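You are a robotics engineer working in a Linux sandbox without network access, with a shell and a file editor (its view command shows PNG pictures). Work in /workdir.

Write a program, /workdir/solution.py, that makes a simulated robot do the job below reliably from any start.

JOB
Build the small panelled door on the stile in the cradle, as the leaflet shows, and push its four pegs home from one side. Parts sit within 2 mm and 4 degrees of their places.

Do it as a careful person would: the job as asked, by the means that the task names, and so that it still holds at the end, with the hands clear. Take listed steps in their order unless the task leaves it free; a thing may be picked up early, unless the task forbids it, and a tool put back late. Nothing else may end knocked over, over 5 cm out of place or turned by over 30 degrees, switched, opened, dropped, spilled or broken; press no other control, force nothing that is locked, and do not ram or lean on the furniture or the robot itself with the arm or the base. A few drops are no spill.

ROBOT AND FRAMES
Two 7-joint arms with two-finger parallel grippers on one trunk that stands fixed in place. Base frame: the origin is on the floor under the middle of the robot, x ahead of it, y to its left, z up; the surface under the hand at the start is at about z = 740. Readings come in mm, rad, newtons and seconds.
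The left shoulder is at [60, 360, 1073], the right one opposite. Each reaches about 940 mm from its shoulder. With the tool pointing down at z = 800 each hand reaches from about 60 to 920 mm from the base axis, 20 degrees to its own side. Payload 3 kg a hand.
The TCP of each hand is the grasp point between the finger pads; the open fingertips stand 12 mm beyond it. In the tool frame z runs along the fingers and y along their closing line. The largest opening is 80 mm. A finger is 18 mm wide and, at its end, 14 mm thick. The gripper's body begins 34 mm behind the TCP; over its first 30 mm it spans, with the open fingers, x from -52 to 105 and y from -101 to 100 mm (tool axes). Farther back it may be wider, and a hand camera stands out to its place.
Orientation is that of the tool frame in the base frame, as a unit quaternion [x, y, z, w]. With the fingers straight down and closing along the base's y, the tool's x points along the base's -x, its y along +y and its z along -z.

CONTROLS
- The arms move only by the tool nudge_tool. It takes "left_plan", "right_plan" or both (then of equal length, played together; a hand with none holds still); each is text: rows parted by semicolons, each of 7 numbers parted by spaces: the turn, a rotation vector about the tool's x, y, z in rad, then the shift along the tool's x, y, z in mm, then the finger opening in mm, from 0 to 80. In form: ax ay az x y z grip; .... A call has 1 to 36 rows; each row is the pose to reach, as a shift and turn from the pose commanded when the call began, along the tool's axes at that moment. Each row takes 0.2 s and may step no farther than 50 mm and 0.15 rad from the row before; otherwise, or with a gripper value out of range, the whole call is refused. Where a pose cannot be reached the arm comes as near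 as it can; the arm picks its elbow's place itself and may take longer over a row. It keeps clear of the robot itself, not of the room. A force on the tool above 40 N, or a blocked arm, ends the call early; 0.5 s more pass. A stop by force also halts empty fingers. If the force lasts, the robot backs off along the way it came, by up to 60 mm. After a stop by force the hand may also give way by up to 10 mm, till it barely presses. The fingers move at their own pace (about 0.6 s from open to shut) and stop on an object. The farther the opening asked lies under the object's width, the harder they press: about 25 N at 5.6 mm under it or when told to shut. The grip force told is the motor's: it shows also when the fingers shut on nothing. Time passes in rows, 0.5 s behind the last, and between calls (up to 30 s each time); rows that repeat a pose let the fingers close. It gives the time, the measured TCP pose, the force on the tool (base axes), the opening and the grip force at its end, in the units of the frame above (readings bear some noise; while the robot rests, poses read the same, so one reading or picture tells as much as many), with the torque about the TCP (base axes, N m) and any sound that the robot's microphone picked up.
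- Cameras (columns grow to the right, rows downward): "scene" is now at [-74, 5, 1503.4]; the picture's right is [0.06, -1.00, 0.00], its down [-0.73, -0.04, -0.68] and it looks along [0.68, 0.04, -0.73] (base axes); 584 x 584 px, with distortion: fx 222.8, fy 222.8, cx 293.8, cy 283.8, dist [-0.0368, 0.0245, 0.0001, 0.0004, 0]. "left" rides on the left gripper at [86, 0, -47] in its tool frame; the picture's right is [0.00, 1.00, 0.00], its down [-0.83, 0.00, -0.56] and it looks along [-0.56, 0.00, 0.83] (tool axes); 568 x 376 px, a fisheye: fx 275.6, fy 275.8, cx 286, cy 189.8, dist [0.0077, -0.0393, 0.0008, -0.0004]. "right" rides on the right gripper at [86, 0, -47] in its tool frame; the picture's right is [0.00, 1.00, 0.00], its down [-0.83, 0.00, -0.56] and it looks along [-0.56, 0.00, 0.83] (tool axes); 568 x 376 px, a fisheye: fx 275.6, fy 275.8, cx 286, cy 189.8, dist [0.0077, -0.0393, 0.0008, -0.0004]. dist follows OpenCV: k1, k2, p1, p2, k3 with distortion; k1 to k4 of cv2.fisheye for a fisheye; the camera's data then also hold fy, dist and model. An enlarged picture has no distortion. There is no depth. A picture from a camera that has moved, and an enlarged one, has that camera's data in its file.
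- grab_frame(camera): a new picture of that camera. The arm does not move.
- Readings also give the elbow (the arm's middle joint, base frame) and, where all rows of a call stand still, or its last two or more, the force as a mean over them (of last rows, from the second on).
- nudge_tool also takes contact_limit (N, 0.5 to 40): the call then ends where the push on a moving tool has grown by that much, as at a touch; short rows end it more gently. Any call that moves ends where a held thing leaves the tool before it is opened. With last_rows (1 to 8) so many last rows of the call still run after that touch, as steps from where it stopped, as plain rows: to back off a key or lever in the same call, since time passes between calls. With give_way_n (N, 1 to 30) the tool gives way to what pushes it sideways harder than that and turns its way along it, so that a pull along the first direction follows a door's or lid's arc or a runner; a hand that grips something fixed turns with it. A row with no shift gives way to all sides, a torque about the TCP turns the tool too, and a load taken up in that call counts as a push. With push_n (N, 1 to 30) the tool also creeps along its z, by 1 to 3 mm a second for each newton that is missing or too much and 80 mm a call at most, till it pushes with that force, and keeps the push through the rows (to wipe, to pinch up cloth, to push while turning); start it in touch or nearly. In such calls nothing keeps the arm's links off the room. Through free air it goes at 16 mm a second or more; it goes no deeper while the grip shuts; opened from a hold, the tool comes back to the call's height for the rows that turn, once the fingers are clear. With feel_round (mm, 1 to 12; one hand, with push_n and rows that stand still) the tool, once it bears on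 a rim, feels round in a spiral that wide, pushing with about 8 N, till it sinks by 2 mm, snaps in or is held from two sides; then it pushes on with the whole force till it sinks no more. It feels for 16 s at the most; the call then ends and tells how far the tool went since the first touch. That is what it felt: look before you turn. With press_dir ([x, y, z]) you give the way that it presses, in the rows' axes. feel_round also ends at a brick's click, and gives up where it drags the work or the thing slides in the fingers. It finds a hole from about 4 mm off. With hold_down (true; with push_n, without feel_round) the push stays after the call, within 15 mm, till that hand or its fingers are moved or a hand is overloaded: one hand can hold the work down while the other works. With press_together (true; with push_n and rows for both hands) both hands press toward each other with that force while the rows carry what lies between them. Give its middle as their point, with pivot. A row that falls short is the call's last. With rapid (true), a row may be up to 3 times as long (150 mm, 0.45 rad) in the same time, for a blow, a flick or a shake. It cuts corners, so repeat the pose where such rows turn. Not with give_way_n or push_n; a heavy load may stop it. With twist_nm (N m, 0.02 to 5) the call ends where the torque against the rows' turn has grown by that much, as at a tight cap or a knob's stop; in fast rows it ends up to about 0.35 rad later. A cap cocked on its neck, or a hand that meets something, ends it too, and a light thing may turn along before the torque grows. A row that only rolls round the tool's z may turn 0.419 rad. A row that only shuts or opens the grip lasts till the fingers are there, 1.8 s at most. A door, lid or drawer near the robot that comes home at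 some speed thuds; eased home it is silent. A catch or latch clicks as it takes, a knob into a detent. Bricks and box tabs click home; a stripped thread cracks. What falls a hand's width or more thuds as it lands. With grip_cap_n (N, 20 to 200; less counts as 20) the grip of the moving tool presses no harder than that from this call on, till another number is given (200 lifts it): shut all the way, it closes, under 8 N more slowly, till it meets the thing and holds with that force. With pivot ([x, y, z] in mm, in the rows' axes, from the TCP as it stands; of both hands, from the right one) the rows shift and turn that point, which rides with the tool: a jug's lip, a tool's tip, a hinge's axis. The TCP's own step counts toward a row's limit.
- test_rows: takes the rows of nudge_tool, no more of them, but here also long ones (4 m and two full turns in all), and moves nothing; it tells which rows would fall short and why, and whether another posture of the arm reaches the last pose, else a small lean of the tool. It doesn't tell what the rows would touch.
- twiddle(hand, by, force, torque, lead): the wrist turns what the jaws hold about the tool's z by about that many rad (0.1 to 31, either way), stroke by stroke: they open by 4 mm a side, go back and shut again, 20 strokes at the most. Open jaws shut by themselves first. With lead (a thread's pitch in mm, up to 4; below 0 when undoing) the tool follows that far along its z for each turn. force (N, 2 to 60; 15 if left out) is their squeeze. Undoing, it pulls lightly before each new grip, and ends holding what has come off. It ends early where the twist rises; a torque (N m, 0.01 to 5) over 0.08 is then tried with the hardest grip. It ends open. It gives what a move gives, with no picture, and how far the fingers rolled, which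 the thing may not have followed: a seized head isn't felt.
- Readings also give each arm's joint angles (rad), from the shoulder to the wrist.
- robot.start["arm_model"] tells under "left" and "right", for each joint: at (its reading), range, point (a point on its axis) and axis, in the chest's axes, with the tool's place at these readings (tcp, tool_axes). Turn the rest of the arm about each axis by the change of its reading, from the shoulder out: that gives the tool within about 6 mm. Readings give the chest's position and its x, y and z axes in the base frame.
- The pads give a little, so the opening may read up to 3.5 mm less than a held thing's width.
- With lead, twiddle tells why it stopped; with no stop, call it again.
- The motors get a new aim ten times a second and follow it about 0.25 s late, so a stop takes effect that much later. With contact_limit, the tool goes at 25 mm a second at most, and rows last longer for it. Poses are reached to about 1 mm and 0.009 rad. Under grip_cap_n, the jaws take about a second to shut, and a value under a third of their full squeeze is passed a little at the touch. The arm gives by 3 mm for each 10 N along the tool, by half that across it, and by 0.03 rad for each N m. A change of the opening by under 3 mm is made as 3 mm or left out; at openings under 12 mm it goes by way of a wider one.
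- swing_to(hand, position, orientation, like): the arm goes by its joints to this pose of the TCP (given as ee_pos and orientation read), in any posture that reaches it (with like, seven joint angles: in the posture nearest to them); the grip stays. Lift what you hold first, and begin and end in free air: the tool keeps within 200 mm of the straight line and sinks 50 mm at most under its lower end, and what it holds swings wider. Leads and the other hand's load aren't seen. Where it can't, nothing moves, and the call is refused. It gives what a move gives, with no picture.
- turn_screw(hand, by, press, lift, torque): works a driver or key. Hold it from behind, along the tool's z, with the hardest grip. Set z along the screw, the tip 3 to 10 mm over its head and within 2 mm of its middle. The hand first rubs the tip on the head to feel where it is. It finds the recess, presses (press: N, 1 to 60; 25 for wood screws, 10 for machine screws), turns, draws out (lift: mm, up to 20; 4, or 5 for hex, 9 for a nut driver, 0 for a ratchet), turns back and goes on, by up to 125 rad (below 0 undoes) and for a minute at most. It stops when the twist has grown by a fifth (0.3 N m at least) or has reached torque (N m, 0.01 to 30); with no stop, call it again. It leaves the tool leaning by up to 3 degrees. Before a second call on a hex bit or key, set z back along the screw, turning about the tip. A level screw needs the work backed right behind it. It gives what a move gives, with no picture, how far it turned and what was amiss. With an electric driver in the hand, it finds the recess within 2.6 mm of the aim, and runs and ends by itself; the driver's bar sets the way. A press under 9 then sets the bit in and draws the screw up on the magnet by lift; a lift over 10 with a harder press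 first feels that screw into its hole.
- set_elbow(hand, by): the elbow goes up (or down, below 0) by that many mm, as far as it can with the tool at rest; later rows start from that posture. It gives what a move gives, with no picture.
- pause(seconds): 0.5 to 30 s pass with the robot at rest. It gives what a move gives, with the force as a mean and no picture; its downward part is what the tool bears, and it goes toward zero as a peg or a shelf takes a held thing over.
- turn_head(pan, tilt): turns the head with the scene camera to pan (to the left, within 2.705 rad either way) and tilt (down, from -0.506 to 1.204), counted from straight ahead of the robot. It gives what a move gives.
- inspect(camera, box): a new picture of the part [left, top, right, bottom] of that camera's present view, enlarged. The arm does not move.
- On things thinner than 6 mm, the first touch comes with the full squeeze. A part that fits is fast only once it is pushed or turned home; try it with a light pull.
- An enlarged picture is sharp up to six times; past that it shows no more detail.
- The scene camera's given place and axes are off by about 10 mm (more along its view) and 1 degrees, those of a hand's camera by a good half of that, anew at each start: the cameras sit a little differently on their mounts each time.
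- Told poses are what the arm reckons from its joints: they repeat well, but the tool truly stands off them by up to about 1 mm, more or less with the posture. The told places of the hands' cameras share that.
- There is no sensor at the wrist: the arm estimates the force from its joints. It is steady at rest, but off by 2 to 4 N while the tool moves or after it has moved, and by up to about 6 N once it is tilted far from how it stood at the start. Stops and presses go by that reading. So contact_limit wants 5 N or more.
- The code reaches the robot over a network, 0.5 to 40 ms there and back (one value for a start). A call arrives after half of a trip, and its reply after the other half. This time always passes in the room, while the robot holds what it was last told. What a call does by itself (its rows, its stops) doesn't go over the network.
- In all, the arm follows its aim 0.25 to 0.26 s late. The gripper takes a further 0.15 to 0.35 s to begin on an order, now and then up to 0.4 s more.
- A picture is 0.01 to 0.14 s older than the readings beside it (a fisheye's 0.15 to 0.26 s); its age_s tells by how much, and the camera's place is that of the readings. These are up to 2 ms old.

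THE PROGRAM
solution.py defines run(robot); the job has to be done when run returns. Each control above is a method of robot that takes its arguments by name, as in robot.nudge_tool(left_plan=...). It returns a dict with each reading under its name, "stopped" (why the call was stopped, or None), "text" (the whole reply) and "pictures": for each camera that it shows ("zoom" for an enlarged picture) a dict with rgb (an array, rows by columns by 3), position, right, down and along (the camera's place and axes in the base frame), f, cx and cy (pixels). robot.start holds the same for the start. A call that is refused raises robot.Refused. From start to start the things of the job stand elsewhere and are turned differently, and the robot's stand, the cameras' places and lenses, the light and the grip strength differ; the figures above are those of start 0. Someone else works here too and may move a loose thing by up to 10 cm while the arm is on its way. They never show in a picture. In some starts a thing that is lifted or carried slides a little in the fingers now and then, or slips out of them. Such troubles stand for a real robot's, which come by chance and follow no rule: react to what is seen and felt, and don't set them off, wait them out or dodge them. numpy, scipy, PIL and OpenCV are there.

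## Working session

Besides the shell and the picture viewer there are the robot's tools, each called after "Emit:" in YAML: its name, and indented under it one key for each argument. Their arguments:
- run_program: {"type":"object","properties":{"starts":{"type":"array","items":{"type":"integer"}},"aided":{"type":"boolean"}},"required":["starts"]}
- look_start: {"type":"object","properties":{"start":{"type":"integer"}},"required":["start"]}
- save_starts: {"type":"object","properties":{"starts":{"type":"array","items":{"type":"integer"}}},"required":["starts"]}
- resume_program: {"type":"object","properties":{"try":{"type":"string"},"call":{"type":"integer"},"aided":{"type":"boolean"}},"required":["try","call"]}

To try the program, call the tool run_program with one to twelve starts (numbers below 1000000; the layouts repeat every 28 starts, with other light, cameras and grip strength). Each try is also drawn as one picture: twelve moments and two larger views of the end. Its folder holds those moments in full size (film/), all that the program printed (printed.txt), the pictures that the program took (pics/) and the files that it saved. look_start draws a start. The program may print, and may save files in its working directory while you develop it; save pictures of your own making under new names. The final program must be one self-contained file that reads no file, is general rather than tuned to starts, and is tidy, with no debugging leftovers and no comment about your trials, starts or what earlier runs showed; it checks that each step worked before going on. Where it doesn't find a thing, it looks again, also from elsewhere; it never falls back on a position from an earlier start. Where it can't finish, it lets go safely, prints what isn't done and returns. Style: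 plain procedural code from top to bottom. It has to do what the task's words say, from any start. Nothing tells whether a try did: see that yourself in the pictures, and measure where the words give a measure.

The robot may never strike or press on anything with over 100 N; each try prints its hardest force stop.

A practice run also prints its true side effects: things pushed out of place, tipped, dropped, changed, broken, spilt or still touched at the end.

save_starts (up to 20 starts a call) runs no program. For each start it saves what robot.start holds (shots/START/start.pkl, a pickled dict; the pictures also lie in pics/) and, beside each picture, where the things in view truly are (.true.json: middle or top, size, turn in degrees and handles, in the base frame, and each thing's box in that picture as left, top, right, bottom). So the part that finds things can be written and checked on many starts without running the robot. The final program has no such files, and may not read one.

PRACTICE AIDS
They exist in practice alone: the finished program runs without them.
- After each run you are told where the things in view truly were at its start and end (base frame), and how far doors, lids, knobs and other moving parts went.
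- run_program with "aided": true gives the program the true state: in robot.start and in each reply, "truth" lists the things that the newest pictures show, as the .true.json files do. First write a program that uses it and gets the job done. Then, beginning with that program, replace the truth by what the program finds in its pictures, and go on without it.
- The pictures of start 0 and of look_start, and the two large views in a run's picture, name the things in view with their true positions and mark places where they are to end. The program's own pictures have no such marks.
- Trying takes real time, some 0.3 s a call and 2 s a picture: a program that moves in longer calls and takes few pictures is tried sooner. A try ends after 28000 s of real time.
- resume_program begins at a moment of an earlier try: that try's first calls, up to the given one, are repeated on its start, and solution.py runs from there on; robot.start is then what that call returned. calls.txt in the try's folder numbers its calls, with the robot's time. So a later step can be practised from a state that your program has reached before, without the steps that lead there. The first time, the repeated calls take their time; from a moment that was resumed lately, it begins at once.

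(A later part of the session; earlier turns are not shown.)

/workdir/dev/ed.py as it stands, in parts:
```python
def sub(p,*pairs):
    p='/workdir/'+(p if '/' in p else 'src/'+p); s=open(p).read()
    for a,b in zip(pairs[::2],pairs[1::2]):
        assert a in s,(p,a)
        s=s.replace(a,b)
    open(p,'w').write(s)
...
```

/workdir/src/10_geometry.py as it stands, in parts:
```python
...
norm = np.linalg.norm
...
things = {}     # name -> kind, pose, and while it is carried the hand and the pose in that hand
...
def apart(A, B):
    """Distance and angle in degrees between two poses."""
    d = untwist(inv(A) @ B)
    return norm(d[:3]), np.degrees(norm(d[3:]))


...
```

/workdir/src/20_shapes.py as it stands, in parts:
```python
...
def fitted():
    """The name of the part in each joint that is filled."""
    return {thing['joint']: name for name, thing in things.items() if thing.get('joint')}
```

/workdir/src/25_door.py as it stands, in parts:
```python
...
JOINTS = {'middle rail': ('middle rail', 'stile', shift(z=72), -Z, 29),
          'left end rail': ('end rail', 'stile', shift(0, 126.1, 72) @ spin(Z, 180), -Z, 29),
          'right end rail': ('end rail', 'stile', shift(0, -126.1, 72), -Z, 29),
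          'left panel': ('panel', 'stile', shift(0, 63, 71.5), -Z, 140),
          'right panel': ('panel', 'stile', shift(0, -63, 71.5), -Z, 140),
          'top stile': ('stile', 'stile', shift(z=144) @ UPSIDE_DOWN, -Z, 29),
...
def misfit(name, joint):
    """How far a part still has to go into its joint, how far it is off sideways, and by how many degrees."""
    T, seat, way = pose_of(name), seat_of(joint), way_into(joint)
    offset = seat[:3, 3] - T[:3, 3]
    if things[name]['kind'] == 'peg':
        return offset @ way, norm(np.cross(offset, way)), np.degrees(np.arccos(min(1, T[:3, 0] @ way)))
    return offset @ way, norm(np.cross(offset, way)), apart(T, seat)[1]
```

```bash
cd /workdir; cat src/60_planning.py; cat dev/x_drop.py
```

```text
# ---------------------------------------------------------------- choosing grips and postures

PLAY = 10           # the jaws open this much wider than the part
STAND_OFF = 70      # the hand looks at a part from this far before it takes it
SCOOP_OPENING = 44  # the jaws' opening as a finger goes under a panel
HAND_OVER = 4       # what passing a part to the other hand costs against other choices
MOST_SKEW = {'peg': 0, 'panel': 30}     # degrees by which the jaws may stand askew to a part as they shut


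def face_grips(shape, axis, middle, half, spots, price=0):
    """Tool poses on a part, with widths and costs, that close along an axis on a block with the pads at the spots."""
    axes = np.roll(np.eye(3), 1 - axis, axis=1)
    turns = (frame(axes) @ spin(Y, np.arange(0, 360, 15))[:, None] @ np.array(HALF_TURNS[::2])).reshape(-1, 4, 4)
    tools = (frame(p=spots)[:, None] @ turns @ shift(z=-3)).reshape(-1, 4, 4)
    on_face, once_slid = ((abs(carry(tools, PADS - slide * Z) - middle) <= half).all(2).mean(1) for slide in (0, 12))
    palm = box_gap(put_balls(tools, PALM), (frame(p=-shape['boxes'][:, 0]), shape['boxes'][:, 1]))
    cost = price + 1.5 - 1.1 * on_face - .4 * once_slid + (norm(tools[:, :3, 3], axis=1) / 70) ** 2 + np.maximum(0, 8 - palm) / 12
    good = (on_face >= .55) & (palm > 3)
    return dict(tool=tools[good], width=np.full(good.sum(), 2. * half[axis]), cost=cost[good])


def grips_of(kind):
    shape = SHAPES[kind]
    middle, half = shape['boxes'][0]
    if kind == 'peg':
        slanted = [spin(X, roll) @ shift(-14.5) @ spin(Y, 90 + tilt) @ spin(Z, 180) @ shift(z=-3)
                   for roll, tilt in grid((0, -11, 11, -22, 22), (30, 35, 60))]
        by_the_tips = [shift(-8.5 - 5 * (a >= 0), 0, 12 * np.cos(a) + 9 * abs(np.sin(a)) - 3.7) @ frame(turn(Y, np.pi - a)) @ S
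                       for a in np.radians(np.arange(-45, 46, 15)) for S in HALF_TURNS[::2]]
        tools = np.array(slanted + by_the_tips)
        sets = [dict(tool=tools, width=np.full(len(tools), 13.), cost=1 + abs(tools[:, 2, 1]) + (tools[:, 2, 3] > 6) * (4 + 2 * tools[:, 2, 2]))]
    elif kind == 'panel':
        sets = [face_grips(shape, 0, middle, (7, 28.5, 38), grid([0], (-22, -8, 0, 8, 22), (-34, -29, 29, 34)))]
        tongue = np.r_[grid([0], (-49, 49), (-44, 0, 44)), grid([0], (-35, 0, 35), (-58, 58))]
        sets.append(face_grips(shape, 0, middle, (4, 52, 61), tongue, 8))
    elif kind == 'stile':
        along = (-70, -25, 0, 25, 70)
        sets = [face_grips(shape, 0, middle, half, grid([0], along, (-8, 0, 8))),
                face_grips(shape, 2, middle, half, grid((-4, 4), along, [0])),
                face_grips(shape, 0, middle, half, grid([0], (-143, -120, 120, 143), (-10, 10)), 6),
                face_grips(shape, 2, middle, half, grid((-4, 4), (-143, -120, 120, 143), [0]), 6)]
    else:
        along = (-40, -20, 0, 20, 40)
        sets = [face_grips(shape, 1, middle, half, grid((-6, -2, 2, 6), [0], along)),
                face_grips(shape, 0, middle, half, grid([0], (-10, 0, 10), along))]
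        for z in (-68, 68):
            sets += [face_grips(shape, 0, (0, 0, z), (3.9, 13, 14), [(0, 0, z)], 1),
                     face_grips(shape, 1, (0, 0, z), (12, 13, 14), grid((-3, 3), [0], [z]), 2)]
    return {key: np.concatenate([grips[key] for grips in sets]) for key in sets[0]}


GRIPS = {kind: grips_of(kind) for kind in SYMMETRIES}


def swept_hand(width):
    """Balls that cover a hand as it comes up to a part of this width, shuts, opens and leaves."""
    spheres = hand_balls(width + PLAY)
    fingers = spheres[len(PALM):]
    return np.r_[spheres, hand_balls(width)[len(PALM):], fingers - [0, 0, 15, 0], fingers - [0, 0, 30, 0], spheres - [0, 0, 45, 0]]


def crowding(hand, tools, widths, boxes, stroke, margin=2.2):
    """A cost for each tool pose and its straight stroke: infinite out of reach or where the hand would touch something."""
    cost = np.zeros(len(tools))
    shifts = frame(p=np.linspace(0, 1, 2 + int(norm(stroke) / 45))[:, None] * stroke)
    for T in shifts[[0, -1]]:
        local = rotate(flip(tools[:, :3, :3]), arms[hand]['points'][0] - carry(T, tools[:, :3, 3])) + [0, 0, 207]
        cost[(np.hypot(norm(local[:, :2], axis=1) - 88, local[:, 2]) > 716) | (local[:, 2] > 520)] = np.inf
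    for width in set(widths):
        for k, T in enumerate(shifts):
            live = np.flatnonzero(np.isfinite(cost) & (widths == width))
            if len(live):
                spheres = put_balls(T @ tools[live], hand_balls(width) if k else swept_hand(width))
                gaps = np.array([box_gap(part, boxes) for part in np.split(spheres, [len(PALM)], 1)])
                cost[live] = np.maximum(cost[live], np.where(gaps < margin, np.inf, np.maximum(0, 1.33 - gaps / [[6], [3.6]])).sum(0))
    return cost


def boxes_near(point, skip):
    to_box, half = obstacles(skip)
    near = norm(np.maximum(abs(carry(to_box, [point])[:, 0]) - half, 0), axis=1) < 330
    return to_box[near], half[near]


def reaches_into(name, other, lifts=(0,)):
    """How deep a part reaches into the bulk of another, at most, when it is lifted by these heights."""
    skin = carry(pose_of(name), shape_of(name)['skin'])
    return depth_inside(np.concatenate([skin + z * Z for z in lifts]), obstacles(set(things) - {other}))


def wedge_of(name):
    """If the part is one of two rails that stick together: the one with its tenon in the other's groove, and that other."""
    rails = [rail for rail in loose() if 'rail' in rail and not things[rail].get('lost')]
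    pairs = [pair for pair in itertools.permutations(rails, 2) if name in pair]
    return next((pair for pair in pairs if reaches_into(*pair) > 4.5 or any(things[rail].get('rides') == pair for rail in pair)), ())


def lever_of(wedge):
    """The direction in which the first of two wedged rails stands out from the second."""
    A, B = (pose_of(name) for name in wedge)
    return A[:3, 2] * np.sign(A[:3, 2] @ (A - B)[:3, 3])


def hinge_of(wedge):
    """The frame about whose x two wedged rails turn. Its y points from the groove to the rail that sticks in it."""
    A, B = (pose_of(name) for name in wedge)
    side = np.sign(carry(inv(B), A[:3, 3])[1])
    tip = carry(inv(B), A[:3, 3] - 70 * lever_of(wedge))
    return B @ shift(0, 16 * side, tip[2]) @ spin(Z, 90 - 90 * side)


def ways_in(name, goals):
    """The goals, each with every turn of the part that leaves it looking the same."""
    return [dict(goal, pose=goal['pose'] @ S, turn=S) for goal in goals for S in SYMMETRIES[things[name]['kind']]]


def placing_costs(name, hand, grips, goals, margin=2.2):
    """For each goal and grip, how hard it is to put the part there, before the arm's posture is known.

    With a peg the hand leans to its own side, so that the other hand can look between its pads and the door."""
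    costs = np.zeros((len(goals), len(grips['width'])))
    for k, goal in enumerate(goals):
        tools, boxes = goal['pose'] @ grips['tool'], boxes_near(goal['pose'][:3, 3], [name])
        costs[k] = goal['cost'] + crowding(hand, tools, grips['width'], boxes, -goal['way'] * (goal['depth'] + 35), margin)
        if things[name]['kind'] == 'peg':
            costs[k] += np.maximum(0, tools[:, 1, 2] * SIDE[hand] - tools[:, 2, 2] / 2)
    return costs


def held_costs(name, goals, margin):
    """The same for the grip in which a part is held now."""
    grip = dict(tool=inv(things[name]['grip'])[None], width=np.array([things[name]['width']]))
    return placing_costs(name, things[name]['hand'], grip, goals, margin)[:, 0]


def plan_placing(name, hand, tool, goals, costs):
    """The cheapest goal for a part held at tool: cost, goal and the posture in which to arrive before it."""
    best, other = (np.inf, None, None), resting_arm(OTHER[hand])
    for k in np.argsort(costs):
        if costs[k] + .1 < best[0]:
            goal, T = goals[k], goals[k]['pose'] @ tool
            poses = [frame(p=-goal['way'] * back) @ T for back in np.linspace(goal['depth'] + 35, 0, 2 + goal['depth'] // 60)]
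            cost, posture = best_posture(hand, poses + [T @ shift(z=-45)], obstacles([name]), other)
            best = min(best, (costs[k] + cost, goal, posture), key=lambda b: b[0])
    return best


def cheapest_grip(name, hand, costs, goals, plan_taking, ceiling=np.inf):
    """Weighs grips by what plan_taking(index) asks for them and by what is still to do with the part afterwards.

    The part is kept from coming so near the hand's camera that it blinds it."""
    grips = GRIPS[things[name]['kind']]
    lens = (pose_of(name) @ grips['tool'] @ CAMERA @ arms[hand]['lens'])[:, None, :3, 3]
    costs = costs + np.maximum(0, 19 + depth_inside(lens, obstacles(set(things) - {name})))
    for tool in things[name].get('failed', ()):
        costs = costs + 2 * (abs(grips['tool'] - tool) / [.4, .4, .4, 12] < 1).all((1, 2))
    if wedge_of(name):
        outer = grips['tool'][:, 2, 3] * np.sign(pose_of(name)[:3, 2] @ lever_of(wedge_of(name)))
        costs = costs + (68 - outer) / 7 + 8 * abs(grips['tool'][:, 0, 1]) + 2 * (name == wedge_of(name)[0])
    live = np.flatnonzero(np.isfinite(costs))
    placing = placing_costs(name, hand, {key: rows[live] for key, rows in grips.items()}, goals)
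    passing = np.inf if things[name]['kind'] == 'peg' else HAND_OVER
    passing = passing + np.maximum(0, 1 - norm(grips['tool'][live, :3, 3], axis=1) / 40)
    least = costs[live] + np.minimum(placing.min(0, initial=np.inf), passing)
    best, found = (ceiling, None), 0
    for k in np.argsort(least):
        if least[k] + .3 < best[0] and found < 25:
            onward = min(plan_placing(name, hand, grips['tool'][live[k]], goals, placing[:, k])[0], passing[k])
            if costs[live[k]] + onward < best[0]:
                cost, plan = plan_taking(live[k])
                found += np.isfinite(cost)
                if costs[live[k]] + onward + cost < best[0]:
                    best = costs[live[k]] + onward + cost, dict(plan, hand=hand, width=grips['width'][live[k]],
                                                                tool=grips['tool'][live[k]])
    return best


def in_block(name):
    return things[name]['kind'] == 'peg' and reaches_into(name, 'jig') > 6


def way_out(name):
    """How a part leaves its place: a peg in the peg block along its axis, all else upwards."""
    return -35 * pose_of(name)[:3, 0] if in_block(name) else 60 * Z


def plan_pick(name, goals, without=()):
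    """The cost and plan of the best way to pick a part up. At the edge of its reach the hand takes it askew, and it settles in the jaws."""
    if things[name]['kind'] == 'peg':
        set_pose(name, pose_of(name) @ frame(turn(X, -np.arctan2(*pose_of(name)[2, 1:3]))))
    grips, T, stroke = GRIPS[things[name]['kind']], pose_of(name), way_out(name)
    boxes, best = boxes_near(T[:3, 3], [name, *without]), (np.inf, None)
    for size in [size for size in (0, 6, 9, 12, 15, 18, 24, 30) if size <= MOST_SKEW.get(things[name]['kind'], 18)]:
        for hand, skew in itertools.product(HANDS, {size, -size}):
            tools = T @ grips['tool'] @ shift(z=3) @ spin(X, skew) @ shift(z=-3)
            costs = grips['cost'] + size / 6 + crowding(hand, tools, grips['width'] + size / 3, boxes, stroke)
            other = resting_arm(OTHER[hand])

            def plan_taking(k):
                poses = [tools[k] @ shift(z=-STAND_OFF), tools[k], frame(p=stroke) @ tools[k]]
                cost, posture = best_posture(hand, poses, obstacles(without), other)
                return cost, dict(posture=posture, skew=skew)
            best = min(best, cheapest_grip(name, hand, costs, goals, plan_taking, best[0]), key=lambda b: b[0])
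        if best[0] < size / 6 + 3 + HAND_OVER:
            break
    return best


def plan_hand_over(name, goals):
    """The best grip for the other hand, and postures in which the two hands meet over the bench.

    Two wedged rails are offered so that their weight folds them together."""
    thing, grips = things[name], GRIPS[things[name]['kind']]
    giver, taker, held = thing['hand'], OTHER[thing['hand']], inv(thing['grip'])
    rotations = Rotation.random(3000, random_state=0).as_matrix()
    boxes, giver_hand = obstacles(held_by(giver)), put_balls(held, swept_hand(thing['width']))
    for other in set(held_by(giver)) - {name}:
        skin = carry(held @ things[other]['grip'], shape_of(other)['skin'])
        giver_hand = np.r_[giver_hand, np.c_[skin, np.full(len(skin), -8)]]
    middle = carry(pose_of('jig'), (-190, 0, 190)) * [1, .3, 1]
    upright = rotations[:, 2] @ (inv(pose_of(name)) @ hinge_of(thing['rides']))[:3, 1] if thing.get('rides') else 0

    def plan_taking(k):
        tool, best = grips['tool'][k], (np.inf, None)
        gap = ball_gap(put_balls(tool, swept_hand(grips['width'][k])), giver_hand)
        if gap < 10:
            return best
        natural = sum(rotations @ T[:3, 2] @ (.5, -.7 * SIDE[hand], -.5) for hand, T in ((giver, held), (taker, tool)))
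        for T in frame(rotations[np.argsort(-natural - upright)[:12]], middle):
            if box_gap(put_balls(T, np.r_[giver_hand, put_balls(tool, swept_hand(40))]), boxes) > 30:
                cost, offer = best_posture(giver, [T @ held, T @ held @ shift(z=-STAND_OFF)], boxes)
                if cost < best[0]:
                    more, posture = best_posture(taker, [T @ tool @ shift(z=-STAND_OFF), T @ tool], boxes, arm_balls(giver, offer))
                    best = min(best, (cost + more, dict(offer=offer, posture=posture, skew=0)), key=lambda b: b[0])
        return best[0] + max(0, 25 - gap) / 15, best[1]
    apart_enough = norm(grips['tool'][:, :3, 3] - held[:3, 3], axis=1) > 30
    return cheapest_grip(name, taker, np.where(apart_enough, grips['cost'], np.inf), goals, plan_taking)[1]


def plan_touch(name, base, rolls, stroke, keep_off=None):
    """The hand, posture and tool pose in which shut fingertips come along the z of base to its origin, for a stroke from there.

    keep_off names the hands that may do it, each with balls that cover the other arm."""
    way, boxes, best = base[:3, 2], boxes_near(base[:3, 3], [name]), (np.inf, None)
    changes = grid(rolls, (0, 15, -15, 30, -30, 45, -45))
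    tools = base @ spin(Z, changes[:, 0]) @ spin(Y, changes[:, 1]) @ frame(p=np.sign(changes[:, 1:]) * 8 * X - 12 * Z)
    rides_up = tools[:, :3, 2] @ (stroke - way * (way @ stroke)) > .3 * norm(stroke)
    unfit = rides_up | (box_gap(put_balls(tools, PALM), obstacles(set(things) - {name})) < 3)
    for hand, other in (keep_off or {hand: resting_arm(OTHER[hand]) for hand in HANDS}).items():
        crowded = [crowding(hand, tools, np.full(len(tools), -PLAY / 2), boxes, leg) for leg in (-way * 40, stroke)]
        too_near = ball_gap(put_balls(tools, swept_hand(0)), other) < 8
        costs = np.where(unfit | too_near, np.inf, abs(changes[:, 1]) / 20 + np.maximum(*crowded))
        for k in np.argsort(costs)[:40]:
            if costs[k] < best[0]:
                poses = [frame(p=leg) @ tools[k] for leg in (-way * 45, way * 8, stroke + way * 8)]
                cost, posture = best_posture(hand, poses, obstacles(), other)
                best = min(best, (costs[k] + cost, dict(hand=hand, posture=posture, tool=tools[k], way=way, stroke=stroke)), key=lambda b: b[0])
    return best[1]


def tipped_up(degrees):
    """A panel's pose, from lying flat, once it has rocked on its raised field and turned on about the end that is down."""
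    return shift(-7, 0, -38) @ spin(Y, 13) @ shift(4, 0, -18) @ spin(Y, degrees - 13) @ shift(3, 0, 56)


def scoop_path(roll):
    """Tool poses, from a flat panel, that put a finger under its raised end, lift that, reach in for a grip and stand the panel up."""
    stages = ((13, 41, 19, -60), (13, 41, 19, 5), (27, 27, 19, 5), (28, 26, 22, 24), (56, 0, 1, 30))
    return np.array([tipped_up(degrees) @ shift(-1, 0, 58) @ spin(Y, skew) @ shift(above, 0, -depth) @ DOWN @ spin(Z, roll)
                     for degrees, skew, above, depth in stages])


def plan_scoop(name):
    """For a panel that lies flat, and is too wide for the jaws: which hand presses which end down, and how the other comes."""
    best, boxes = (np.inf, None), boxes_near(pose_of(name)[:3, 3], [name])
    for S, hand, roll, side in itertools.product(HALF_TURNS, HANDS, (90, -90), (-35, 35)):
        flat = pose_of(name) @ S
        if things[name]['kind'] == 'panel' and flat[2, 0] > .998 and len(set(over_board(corners_of(name)))) == 1:
            tools = flat @ scoop_path(roll)
            cost, posture = best_posture(hand, [*tools, shift(z=60) @ tools[-1]], obstacles())
            if cost < best[0] and box_gap(put_balls(tools, hand_balls(SCOOP_OPENING)), boxes).min() > 0:
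                other = np.r_[arm_balls(hand, posture), np.concatenate(put_balls(tools[:-1], hand_balls(SCOOP_OPENING)))]
                press = plan_touch(name, flat @ shift(3, side, -66) @ spin(Y, -90), (90, -90), -5 * Z, {OTHER[hand]: other})
                best = (cost, dict(hand=hand, posture=posture, turn=S, roll=roll, press=press)) if press else best
    return best[1]


def laid_flat(name, T):
    """The pose nearest to T in which a part lies on the board or the bench."""
    up = abs(T[2, :3]).argmax()
    R = Rotation.align_vectors([Z], [T[:3, up] * np.sign(T[2, up])])[0].as_matrix() @ T[:3, :3]
    return frame(R, (*T[:2, 3], BENCH + 12 * over_board(T[:3, 3]) + shape_of(name)['corners'][:, up].max()))


def ways_to_slide(name):
    """Level directions for a lying part, each with a spot for the fingertips and whether that is on top of it or behind it.

    Only the bench is smooth enough for a part to be dragged by its top."""
    T, boxes, found = pose_of(name), shape_of(name)['boxes'], []
    up = abs(T[2, :3]).argmax()
    middle, half = boxes[0]
    for (axis, across), sign in itertools.product(itertools.permutations({0, 1, 2} - {up}), (-1, 1)):
        way = unit(sign * T[:3, axis] * [1, 1, 0])
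        behind = carry(T, middle) - sign * half[axis] * T[:3, axis] - 19 * way + (half[up] - 5.5) * Z
        found += [(way, behind + k * half[across] * T[:3, across], False) for k in (0, -.4, .4)]
        if things[name]['kind'] != 'peg' and not over_board(T[:3, 3]):
            found.append((way, T[:3, 3] + boxes[:, 1, up].max() * Z, True))
    return found


def plan_shove(name, goals):
    """The shortest level push or pull that takes a lying part to where it can be picked up, or None."""
    T, kind, boxes, useless = pose_of(name), things[name]['kind'], obstacles([name]), set()
    for distance, (way, spot, on_top) in sorted(itertools.product(range(25, 210, 20), ways_to_slide(name)), key=lambda try_: try_[1][2]):
        end = laid_flat(name, frame(p=way * distance) @ T)
        passed = np.array([frame(p=way * mm) @ T for mm in range(5, distance + 15, 5)] + [end])
        free = (*way, distance) not in useless and depth_inside(carry(passed, shape_of(name)['skin']), boxes).max() < 4
        base, stroke = frame(np.c_[np.cross(Z, way), way, -Z], spot), way * (distance + 12 * (not on_top))
        plan = free and plan_touch(name, base, range(0, 360, 30 if on_top or kind == 'peg' else 90), stroke)
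        if plan:
            set_pose(name, end)
            helps = plan_scoop(name) if kind == 'panel' else plan_pick(name, ways_in(name, goals))[1]
            set_pose(name, T)
            useless.add((*way, distance))
            if helps:
                return dict(plan, on_top=on_top)


def viewpoint(hand, points, azimuth, elevation, distance, later=(), along=None):
    """A posture from which the hand's camera sees the points, as nearly as can be from the given side.

    later are poses that the other hand will take: it must keep off them all, and see past the first.
    along is a line that the view should not stray far from."""
    target, boxes, best = np.mean(points, 0), obstacles(held_by(hand)), (np.inf, None)
    other = [arm_balls(OTHER[hand], q) for q in [None] + [q for T in later for q in nearest_posture(OTHER[hand], T)]]
    hiding, screens = np.concatenate(other[:2]), {name: pose_of(name) for name in standing() if later}
    keep_off = np.concatenate([arm_balls(OTHER[hand], load=True)] + other[1:])
    changes = grid(np.arange(-60, 61, 15), (0, -12, 12, 24) + (-24,) * (along is not None), (0, -30, 30), (8, -6, 20))
    costs = abs(changes - [0, 0, 0, 8]) @ (1 / 40, 1 / 30, 1 / 100, 1 / 50)
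    aiming = frame(np.array([[0, 0, 1], [1, 0, 0], [0, 1, 0.]]))
    for cost, (aside, up, roll, dip) in zip(np.sort(costs), changes[np.argsort(costs)]):
        C = frame(p=target) @ spin(Z, azimuth + aside) @ spin(Y, elevation + up) @ aiming @ shift(z=-distance)
        cost += 0 if along is None else 8 * max(0, .65 - abs(C[:3, 2] @ along))
        if cost + .1 < best[0]:
            T = C @ spin(X, -dip) @ spin(Z, roll) @ inv(CAMERA)
            spheres = put_balls(T, hand_balls(80))
            if box_gap(spheres, boxes) > 25 and ball_gap(spheres, keep_off) > 25:
                cost += 4 * (1 - in_sight(points, C[:3, 3], hiding, screens).mean())
                strained, posture = best_posture(hand, [T], boxes, keep_off)
                best = min(best, (cost + strained, posture), key=lambda b: b[0])
    return best[1]


_dd=np.random.default_rng(int(time.time()*1000)%100000)
_dropped=set(); _P={'panel':.2,'stile':.35,'peg':.12,'end rail':.06,'middle rail':.06}
_sw=swing
def swing(robot,hand,q,*a):
    _sw(robot,hand,q,*a)
    n=carried()
    if n and things[n]['hand']==hand and n not in _dropped and pose_of(n)[0,3]<800 and _dd.random()<_P[things[n]['kind']]:
        _dropped.add(n); say('DROP',n,pose_of(n)[:3,3].round())
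        set_jaws(robot,hand,70); robot.pause(seconds=1); set_jaws(robot,hand,0)
        raise Setback('DROP '+n)
```

```bash
cd /workdir; cp -r src keep/src_067; cat dev/ed.py; python3 - <<'EOF'
exec(open('/workdir/dev/ed.py').read())
sub('25_door.py', '''    return offset @ way, norm(np.cross(offset, way)), apart(T, seat)[1]

''', '''    return offset @ way, norm(np.cross(offset, way)), apart(T, seat)[1]


def open_joints(kind):
    return [joint for joint in JOINTS if JOINTS[joint][0] == kind and joint not in fitted()]


def joint_near(name, before):
    """The open joint that a part is in, or not more than so many mm before; or None."""
    return next((joint for joint in open_joints(things[name]['kind'])
                 if misfit(name, joint)[1] < 15 and misfit(name, joint)[0] < JOINTS[joint][4] + before), None)

''')
EOF
git -C /workdir status 2>/dev/null | head -1; sed -n 1,200p dev/debug.py
```

```text
def sub(p,*pairs):
    p='/workdir/'+(p if '/' in p else 'src/'+p); s=open(p).read()
    for a,b in zip(pairs[::2],pairs[1::2]):
        assert a in s,(p,a)
        s=s.replace(a,b)
    open(p,'w').write(s)
def cut(p,a,b,new):
    p='/workdir/'+(p if '/' in p else 'src/'+p); s=open(p).read(); i=s.index(a); j=s.index(b,i) if b else len(s)
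    open(p,'w').write(s[:i]+new+s[j:])


import time, os, pickle, traceback, copy, builtins
from PIL import Image
np.set_printoptions(precision=2,suppress=True,linewidth=170)
_t0=time.time(); _n=[0]; _calls=[0]; _rt=[0]; _shots=[0]; _log=open('log.txt','w'); _sets=[]; _refits=[]
def say(*a): builtins.print('[%4.0f %3d]'%(time.time()-_t0,_calls[0]),*a,flush=True,file=_log)
def print(*a): say('!!!',*a); _sets.append(' '.join(map(str,a))[:70])
def pv(T): return untwist(T)*[1,1,1,57.3,57.3,57.3]
def save_sheet(ims,tag):
    _n[0]+=1; M=np.concatenate(ims,1); Image.fromarray(M).save('v%03d_%s.jpg'%(_n[0],tag.replace(' ','_')),quality=80); return _n[0]
def wrap(fn,after=None,before=None):
    f=globals()[fn]
    def g(*a,**k):
        b=before(*a,**k) if before else None
        r=f(*a,**k)
        if after: after(r,b,*a,**k)
        return r
    globals()[fn]=g
def _mv(r,b,hand,shots): r['shots']=list(range(_shots[0]-len(shots),_shots[0]))
wrap('make_view',_mv)
def bare(views): return [{k:copy.deepcopy(x) for k,x in v.items() if k!='pictures'} for v in views]
def _pre(views,name,changes=None,*a):
    _refits.append(dict(things=copy.deepcopy(things),arms=copy.deepcopy(arms),views=bare(views),name=name,changes=None if changes is None else len(changes),args=a))
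    return pose_of(name)
def _refit(r,b,views,name,*a,**k):
    n=save_sheet([overlay(v,i) for v in views for i in range(min(2,len(v['pictures'])))],name)
    say(' refit v%d'%n,name,'score %.2f'%r,'n',[len(support([v],name)) for v in views],'moved',np.round(pv(inv(b)@pose_of(name)),1),'at',np.round(pose_of(name)[:3,3],1),
        'views',np.array([view_suits(v) for v in views]),np.round([norm(v['slack'][:3]) for v in views],1),*(['gap',arms[things[name]['hand']]['gap']] if things[name].get('hand') else []))
wrap('refit',_refit,_pre)
_finds=[]
def _pf(views,shape,centre,radius): _finds.append(dict(things=copy.deepcopy(things),arms=copy.deepcopy(arms),views=bare(views),centre=centre,kind=[k for k in SHAPES if SHAPES[k] is shape][0]))
wrap('guess_poses',None,_pf)
wrap('close_in',None,lambda robot,name,plan: say('take',name,things[name]['kind'],plan['hand'],'w',plan['width'],'skew',plan['skew'],'tcp in part',plan['tool'][:3,3],'z',(pose_of(name)@plan['tool'])[:3,2],'from',things[name].get('hand')))
wrap('set_jaws',lambda r,b,robot,hand,o: o==0 and say(' gap',hand,arms[hand]['gap']))
wrap('push',lambda r,b,robot,hand,way,d,f: say(' push',hand,'asked %.1f went %.1f'%(d,(arms[hand]['pose'][:3,3]-b)@way),'limit',f,r,'F',arms[hand]['force']),lambda robot,hand,*a: arms[hand]['pose'][:3,3])
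wrap('insert',None,lambda robot,name,goal: say('insert',name,goal.get('joint'),things[name]['hand'],'short',goal['short'],'z',arms[things[name]['hand']]['pose'][:3,2]))
wrap('set_down',None,lambda robot,name: say('set down',name))
wrap('inspect_door',None,lambda robot: say('inspect'))
wrap('put_aside',None,lambda robot,name: say('put aside',name))
wrap('weigh_rails',lambda *a: say(' votes',{n:(t['kind'][:3],np.round(t['votes']-t['votes'].max()).tolist()) for n,t in things.items() if 'rail' in n and not t.get('joint')}))
wrap('pick_out',lambda r,b,views,name,*a: say(' pick_out',name,'%.2f'%r,pose_of(name)[:3,3] if name in things else ''))
wrap('calibrate',lambda r,b,views: say('calibrated',r,pv(pose_of('jig')),[pv(arms[h]['lens']) for h in HANDS],np.array([support([v],'jig').mean() for v in views])))
wrap('measure_joint',lambda r,b,robot,name,joint,*a: say('SEATED',name,joint,np.array(misfit(name,joint)),'jig',pv(pose_of('jig'))[[0,1,2,5]]))
wrap('press_home',None,lambda robot,name: say('press',name,things[name]['proud']))
def _save(robot):
    pickle.dump((things,arms),open('state_%d.pkl'%_calls[0],'wb')); say('--- step')
wrap('next_step',None,_save)
class Spy:
    def __init__(s,r): s.r=r; s.start=r.start; s.Refused=r.Refused
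    def __getattr__(s,k):
        f=getattr(s.r,k)
        def g(**kw):
            t=time.time(); rep=f(**kw); _calls[0]+=1; _rt[0]+=time.time()-t; _shots[0]+=k=='inspect'
            for l in rep.get('text','').split('\n'):
                if any(w in l.lower() for w in ('heard','stopped','short')) and 'as was asked' not in l: say('   TEXT',k,l[:160])
            return rep
        return g
_run=run
def run(robot):
    try: _run(Spy(robot))
    except Exception: say(traceback.format_exc()); _sets.append(traceback.format_exc()[-60:])
    say('end; robot time',round(_rt[0]))
    pickle.dump(_finds,open('finds.pkl','wb')); pickle.dump(_refits,open('refits.pkl','wb'))
    builtins.print('fitted',len(fitted()),'proud',[round(float(things[n]['proud']),1) for n in fitted().values()],_sets[-6:],len(_sets))

_la=lever_apart
def lever_apart(robot,name,wedge):
    _g=globals()['glide']; fs=[]
    def g(robot_,hand,T,*a,**k):
        r=_g(robot_,hand,T,*a,**k); fs.append(round(float(norm(arms[hand]['force'])))); return r
    globals()['glide']=g
    try: _la(robot,name,wedge)
    finally: globals()['glide']=_g; say(' lever forces',fs,'gaps',[arms[h]['gap'] for h in HANDS])
wrap('shove',None,lambda robot,name,plan: say('shove',name,plan['hand'],plan['on_top'],plan['stroke'],plan['tool'][:3,2:].T.ravel()))
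def _sc(robot,name,plan):
    say('scoop',name,plan['hand'],plan['roll'],pose_of(name)[:3,3],(pose_of(name)@plan['turn'])[:2,2],plan['press']['tool'][:3,2])
wrap('scoop',None,_sc)
```

```bash
cd /workdir; cat src/50_seeing.py; cat dev/off.py; ls runs | tail -15
```

```text
# ---------------------------------------------------------------- fitting the shapes to pictures

def make_view(hand, shots):
    """What a hand camera saw from one place. slack takes up the error of the told pose."""
    axes = Rotation.from_matrix(np.array([shots[0][key] for key in ('right', 'down', 'along')]).T).as_matrix()
    pictures = [dict(tone=2 * np.sqrt(cv2.GaussianBlur(np.float32(shot['rgb']), (0, 0), .8) + 10), f=shot['f'],
                     centre=np.array([shot['cx'], shot['cy']])) for shot in shots]
    for picture in pictures:
        picture['grain'] = max(.4, 2.5 * np.median(norm(picture['tone'][::4, 2::4] - picture['tone'][::4, :-2:4], axis=2)))
    return dict(hand=hand, pictures=pictures, told=frame(axes, shots[0]['position']), slack=np.zeros(6),
                robot=np.concatenate([arm_balls(h) for h in HANDS]))


def camera_of(view):
    return view['told'] @ arms[view['hand']]['lens'] @ twist(view['slack'])


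def pixels(picture, Q):
    """Where points in the camera's frame fall in a picture, and whether they are on it."""
    uv = Q[..., :2] / np.maximum(Q[..., 2:], 1) * picture['f'] + picture['centre']
    return uv, (Q[..., 2] > 20) & (uv.min(-1) > 3) & (uv.max(-1) < len(picture['tone']) - 4)


def covered(shape, points, eye):
    """Which points the shape hides from the eye; all in the shape's frame."""
    planes = shape['planes']
    a = np.float32(points) @ planes[:, :3].T - planes[:, 3] + .08
    b = np.float32(eye) @ planes[:, :3].T - planes[:, 3] + .08
    t = a / (a - b + 1e-9)
    enter = np.where(a > 0, np.where(b > 0, 2, t), 0).reshape(len(a), len(b) // 6, 6).max(2)
    leave = np.where((a <= 0) & (b > 0), t, 1).reshape(len(a), len(b) // 6, 6).min(2)
    return (enter < leave).any(1)


def facing(shape, eye):
    """The shape's edge points that show from the eye, if nothing else is in the way."""
    outline = abs((unit(shape['points'] - eye) * shape['normals']).sum(1)) < .105
    return outline & ~covered(shape, shape['points'], eye)


def in_sight(points, eye, spheres, poses):
    """Which points neither the balls nor the things at these poses hide from the eye."""
    rays, centres = unit(points - eye), spheres[:, :3] - eye
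    along = rays @ centres.T
    behind = ((centres ** 2).sum(1) - along ** 2 < (spheres[:, 3] + .7) ** 2) & (along > spheres[:, 3] + 5)
    clear = ~(behind & (along < norm(points - eye, axis=1)[:, None] + 3)).any(1)
    for name, T in poses.items():
        way = T[:3, 3] - eye
        near = clear & (way @ way - (rays @ way) ** 2 < shape_of(name)['radius'] ** 2)
        clear[near] = ~covered(shape_of(name), carry(inv(T), points[near]), carry(inv(T), eye))
    return clear


def edges_across(picture, uv, normals, reach):
    """The four best edges within reach pixels of each point: their offsets and strengths from 0 to 1."""
    steps, along = np.arange(-reach - 2, reach + 3), normals[:, ::-1] * [-1, 1]
    lines = uv[:, None] + normals[:, None] * steps[:, None]
    strip = sum(cv2.remap(picture['tone'], np.float32(lines + k * along[:, None]), None, cv2.INTER_LINEAR,
                          borderMode=cv2.BORDER_REPLICATE) for k in (-3, -1, 1, 3)) / 4
    slope = norm(strip[:, 2:] - strip[:, :-2], axis=2)
    a, b, c = slope[:, :-2], slope[:, 1:-1], slope[:, 2:]
    offsets = steps[2:-2] + .5 * (a - c) / np.minimum(a - 2 * b + c, -1e-6)
    strength = ((b >= a) & (b > c)) * b ** 2 / (b ** 2 + picture['grain'] ** 2)
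    best = np.argsort(-strength * (1 - .3 * abs(steps[2:-2]) / reach), axis=1)[:, :4]
    return np.take_along_axis(offsets, best, 1), np.take_along_axis(strength, best, 1)


def edge_matches(view, name, reach):
    """For the visible edge points of a thing: the edges found near them, in mm, and how they would move."""
    C, T, shape = camera_of(view), pose_of(name), shape_of(name)
    M = inv(C) @ T
    Q = carry(M, shape['points'])
    shown = np.any([pixels(picture, Q)[1] for picture in view['pictures']], 0)
    if shown.any():
        shown &= facing(shape, inv(M)[:3, 3])
        others = {other: pose_of(other) for other in things if other != name}
        shown[shown] = in_sight(carry(T, shape['points'][shown]), C[:3, 3], view['robot'], others)
    ways = shape['ways'] @ M[:3, :3].T
    across = np.cross(Q, ways)
    shown &= norm(across, axis=1) > .25 * norm(Q, axis=1)
    across /= norm(across[:, :2], axis=1, keepdims=True) + 1e-9
    matches = []
    for picture in sorted(view['pictures'], key=lambda p: -p['f']):
        uv, on = pixels(picture, Q)
        index = np.flatnonzero(shown & on)
        shown &= ~on
        if len(index):
            pixel = Q[index, 2] / picture['f']
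            offsets, strength = edges_across(picture, uv[index], across[index, :2], int(np.clip(reach / np.median(pixel), 4, 60)))
            matches.append(dict(index=index, pixel=pixel, offsets=offsets * pixel[:, None], strength=strength,
                                motion=np.c_[across[index], np.cross(Q[index], across[index])]))
    return {key: np.concatenate([m[key] for m in matches]) for key in matches[0]} if matches else None


def adjoint(T):
    R = T[:3, :3]
    return np.block([[R, np.cross(np.eye(3), T[:3, 3]) @ R], [np.zeros((3, 3)), R]])


def agreement(match, moved, width):
    """How well each edge found suits its point once that has moved so far."""
    width = np.hypot(width, .7 * match['pixel'])[:, None]
    return match['strength'] * np.exp(-.5 * ((match['offsets'] - moved[..., None]) / width) ** 2)


def climb(score, spread, rounds=9, count=240):
    """Random search that narrows in on the best scores."""
    rng = np.random.default_rng(0)
    middle, scatter = np.zeros(len(spread)), np.diag(np.square(spread))
    for k in range(rounds):
        tries = np.r_[[middle], rng.multivariate_normal(middle, scatter, count)]
        best = tries[np.argsort(-score(tries, .8 ** k))[:count // 12]]
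        middle, scatter = best.mean(0), .35 * scatter + .65 * np.cov(best.T)
    return middle


def gather(views, names, reach, frames):
    """All matches of the named things as one table; motion is told for twists of frames[view]."""
    table = []
    for view, F in zip(views, frames):
        for name in names:
            match = edge_matches(view, name, reach)
            if match:
                table.append(dict(match, motion=match['motion'] @ adjoint(inv(camera_of(view)) @ F)))
    return {key: np.concatenate([m[key] for m in table]) for key in table[0]} if table else None


def best_twist(table, spread):
    """The twist, of about the given spread, that lays most points on edges."""
    if not table:
        return np.zeros(6)
    table = {key: np.float32(rows[::1 + len(rows) // 500]) for key, rows in table.items()}
    width = np.median(norm(table['motion'] * spread, axis=1)) / 3

    def score(tries, narrowing):
        fit = agreement(table, np.float32(tries) @ table['motion'].T, np.float32(width * narrowing))
        return fit.max(2).mean(1) - .002 * ((tries / spread) ** 2).sum(1)
    return climb(score, spread)


def move(names, step):
    """Moves the things together by a twist in the frame of the first."""
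    lead = pose_of(names[0])
    for name in names:
        set_pose(name, lead @ twist(step) @ inv(lead) @ pose_of(name))


def spread_of(mm, degrees):
    return np.r_[np.broadcast_to(mm, 3), np.broadcast_to(np.radians(degrees), 3)]


def search(views, names, mm, degrees):
    """Moves the things together to where they suit the pictures best, from up to a few times mm away."""
    table = gather(views, names, 2.5 * np.max(mm) + np.max(degrees), [pose_of(names[0])] * len(views))
    move(names, best_twist(table, spread_of(mm, degrees)))


def adjust(views, groups=(), fixed=None, width=1., spread=(3, 3), slack=(1.2, .22), lenses=None):
    """Least squares on the edges for each group of things and, unless left out, each view's slack and the cameras' mounts."""
    fixed = [name for name in standing() if name not in sum(groups, [])] if fixed is None else fixed
    first_view, first_lens = len(groups), len(groups) + len(views)
    spreads = [spread] * len(groups) + [slack or (1e-3, 1e-4)] * len(views) + [lenses or (1e-3, 1e-4)] * 2
    stiffness = np.concatenate([spread_of(*s) for s in spreads]) ** -2.
    table = []
    for v, view in enumerate(views):
        for g, names in list(enumerate(groups)) + [(None, fixed)]:
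            match = gather([view], names, 3 * width, [camera_of(view)])
            if match:
                motion = np.zeros((len(match['pixel']), len(spreads), 6))
                motion[:, first_view + v] = motion[:, first_lens + HANDS.index(view['hand'])] = -match['motion']
                if g is not None:
                    motion[:, g] = match['motion'] @ adjoint(inv(camera_of(view)) @ pose_of(names[0]))
                table.append(dict(match, motion=motion.reshape(len(motion), -1)))
    if not table:
        return
    table = {key: np.concatenate([m[key] for m in table]) for key in table[0]}
    drawn, step = np.zeros((len(spreads), 6)), np.zeros(len(stiffness))
    drawn[first_view:first_lens] = [view['slack'] * bool(slack) for view in views]
    drawn[first_lens:] = [untwist(arms[hand]['lens']) * bool(lenses) for hand in HANDS]
    for narrowing in (1, 1, .7, .5, .35, .25, .25):
        fit = agreement(table, table['motion'] @ step, width * narrowing)
        offsets = np.take_along_axis(table['offsets'], fit.argmax(1)[:, None], 1)[:, 0]
        weighted = table['motion'].T * (.15 * fit.max(1) / ((width * narrowing) ** 2 + (.7 * table['pixel']) ** 2))
        step = np.linalg.solve(weighted @ table['motion'] + np.diag(stiffness), weighted @ offsets - stiffness * drawn.ravel())
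    steps = step.reshape(-1, 6)
    for names, step in zip(groups, steps):
        move(names, step)
    for view, step in zip(views, steps[first_view:]):
        view['slack'] = view['slack'] + step
    for hand, step in zip(HANDS, steps[first_lens:]):
        arms[hand]['lens'] = arms[hand]['lens'] @ twist(step)


def support(views, name):
    """For each visible edge point of a thing, from 0 to 1: whether the pictures have an edge there."""
    table = gather(views, [name], 1, [np.eye(4)] * len(views))
    return agreement(table, np.zeros(len(table['pixel'])), .25).max(1) if table else np.zeros(0)


def suits(views, name):
    """From 0 to 1, how well the pictures bear out the pose of a thing."""
    votes = support(views, name)
    return votes.sum() / (len(votes) + 10)


import sys,glob,pickle,time
sys.path.insert(0,'/workdir/dev')
from sheet import sheet
for _f in sorted(glob.glob('/workdir/src/*.py')): exec(compile(open(_f).read(),_f,'exec'))
exec(open('/workdir/dev/draw.py').read())
np.set_printoptions(precision=2,suppress=True,linewidth=170)
def load(s):
    truth,J,log=pickle.load(open('/workdir/data/%d.pkl'%s,'rb'))
    things.clear(); views=[]
    for l in log:
        arms.clear(); arms.update({h:dict(a,error=np.eye(4)) for h,a in l['arms'].items()})
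        views.append(make_view(l['hand'],l['pics']))
    return truth,J,views
import json
from PIL import Image
def shots_of(run):
    return sorted(glob.glob('/workdir/runs/%s/pics/*zoom.png'%run),key=lambda f:int(f.split('/')[-1].split('_')[0]))
def read_shot(f):
    d=json.load(open(f[:-3]+'json')); d['rgb']=np.array(Image.open(f).convert('RGB')); return d
def snap(run,k,key='refits'):
    r=pickle.load(open('/workdir/runs/%s/%s.pkl'%(run,key),'rb'))[k]; arms.update(r['arms']); things.clear(); things.update(r['things']); F=shots_of(run)
    return r,[dict(v,pictures=make_view(v['hand'],[read_shot(F[i]) for i in v['shots']])['pictures']) for v in r['views']]
def show(ims,cols,scale=1,out='/tmp/m.jpg'):
    ims=[cv2.resize(i,None,fx=scale,fy=scale,interpolation=cv2.INTER_AREA) for i in ims]; ims+=[0*ims[0]]*(-len(ims)%cols)
    Image.fromarray(np.concatenate([np.concatenate(ims[k:k+cols],1) for k in range(0,len(ims),cols)])).save(out,quality=88)
065_start93
065_start97
065_start98
065_start99
066_start84
067_start100
067_start88
067_start89
067_start90
067_start91
067_start92
067_start94
067_start95
067_start96
067_start98
```

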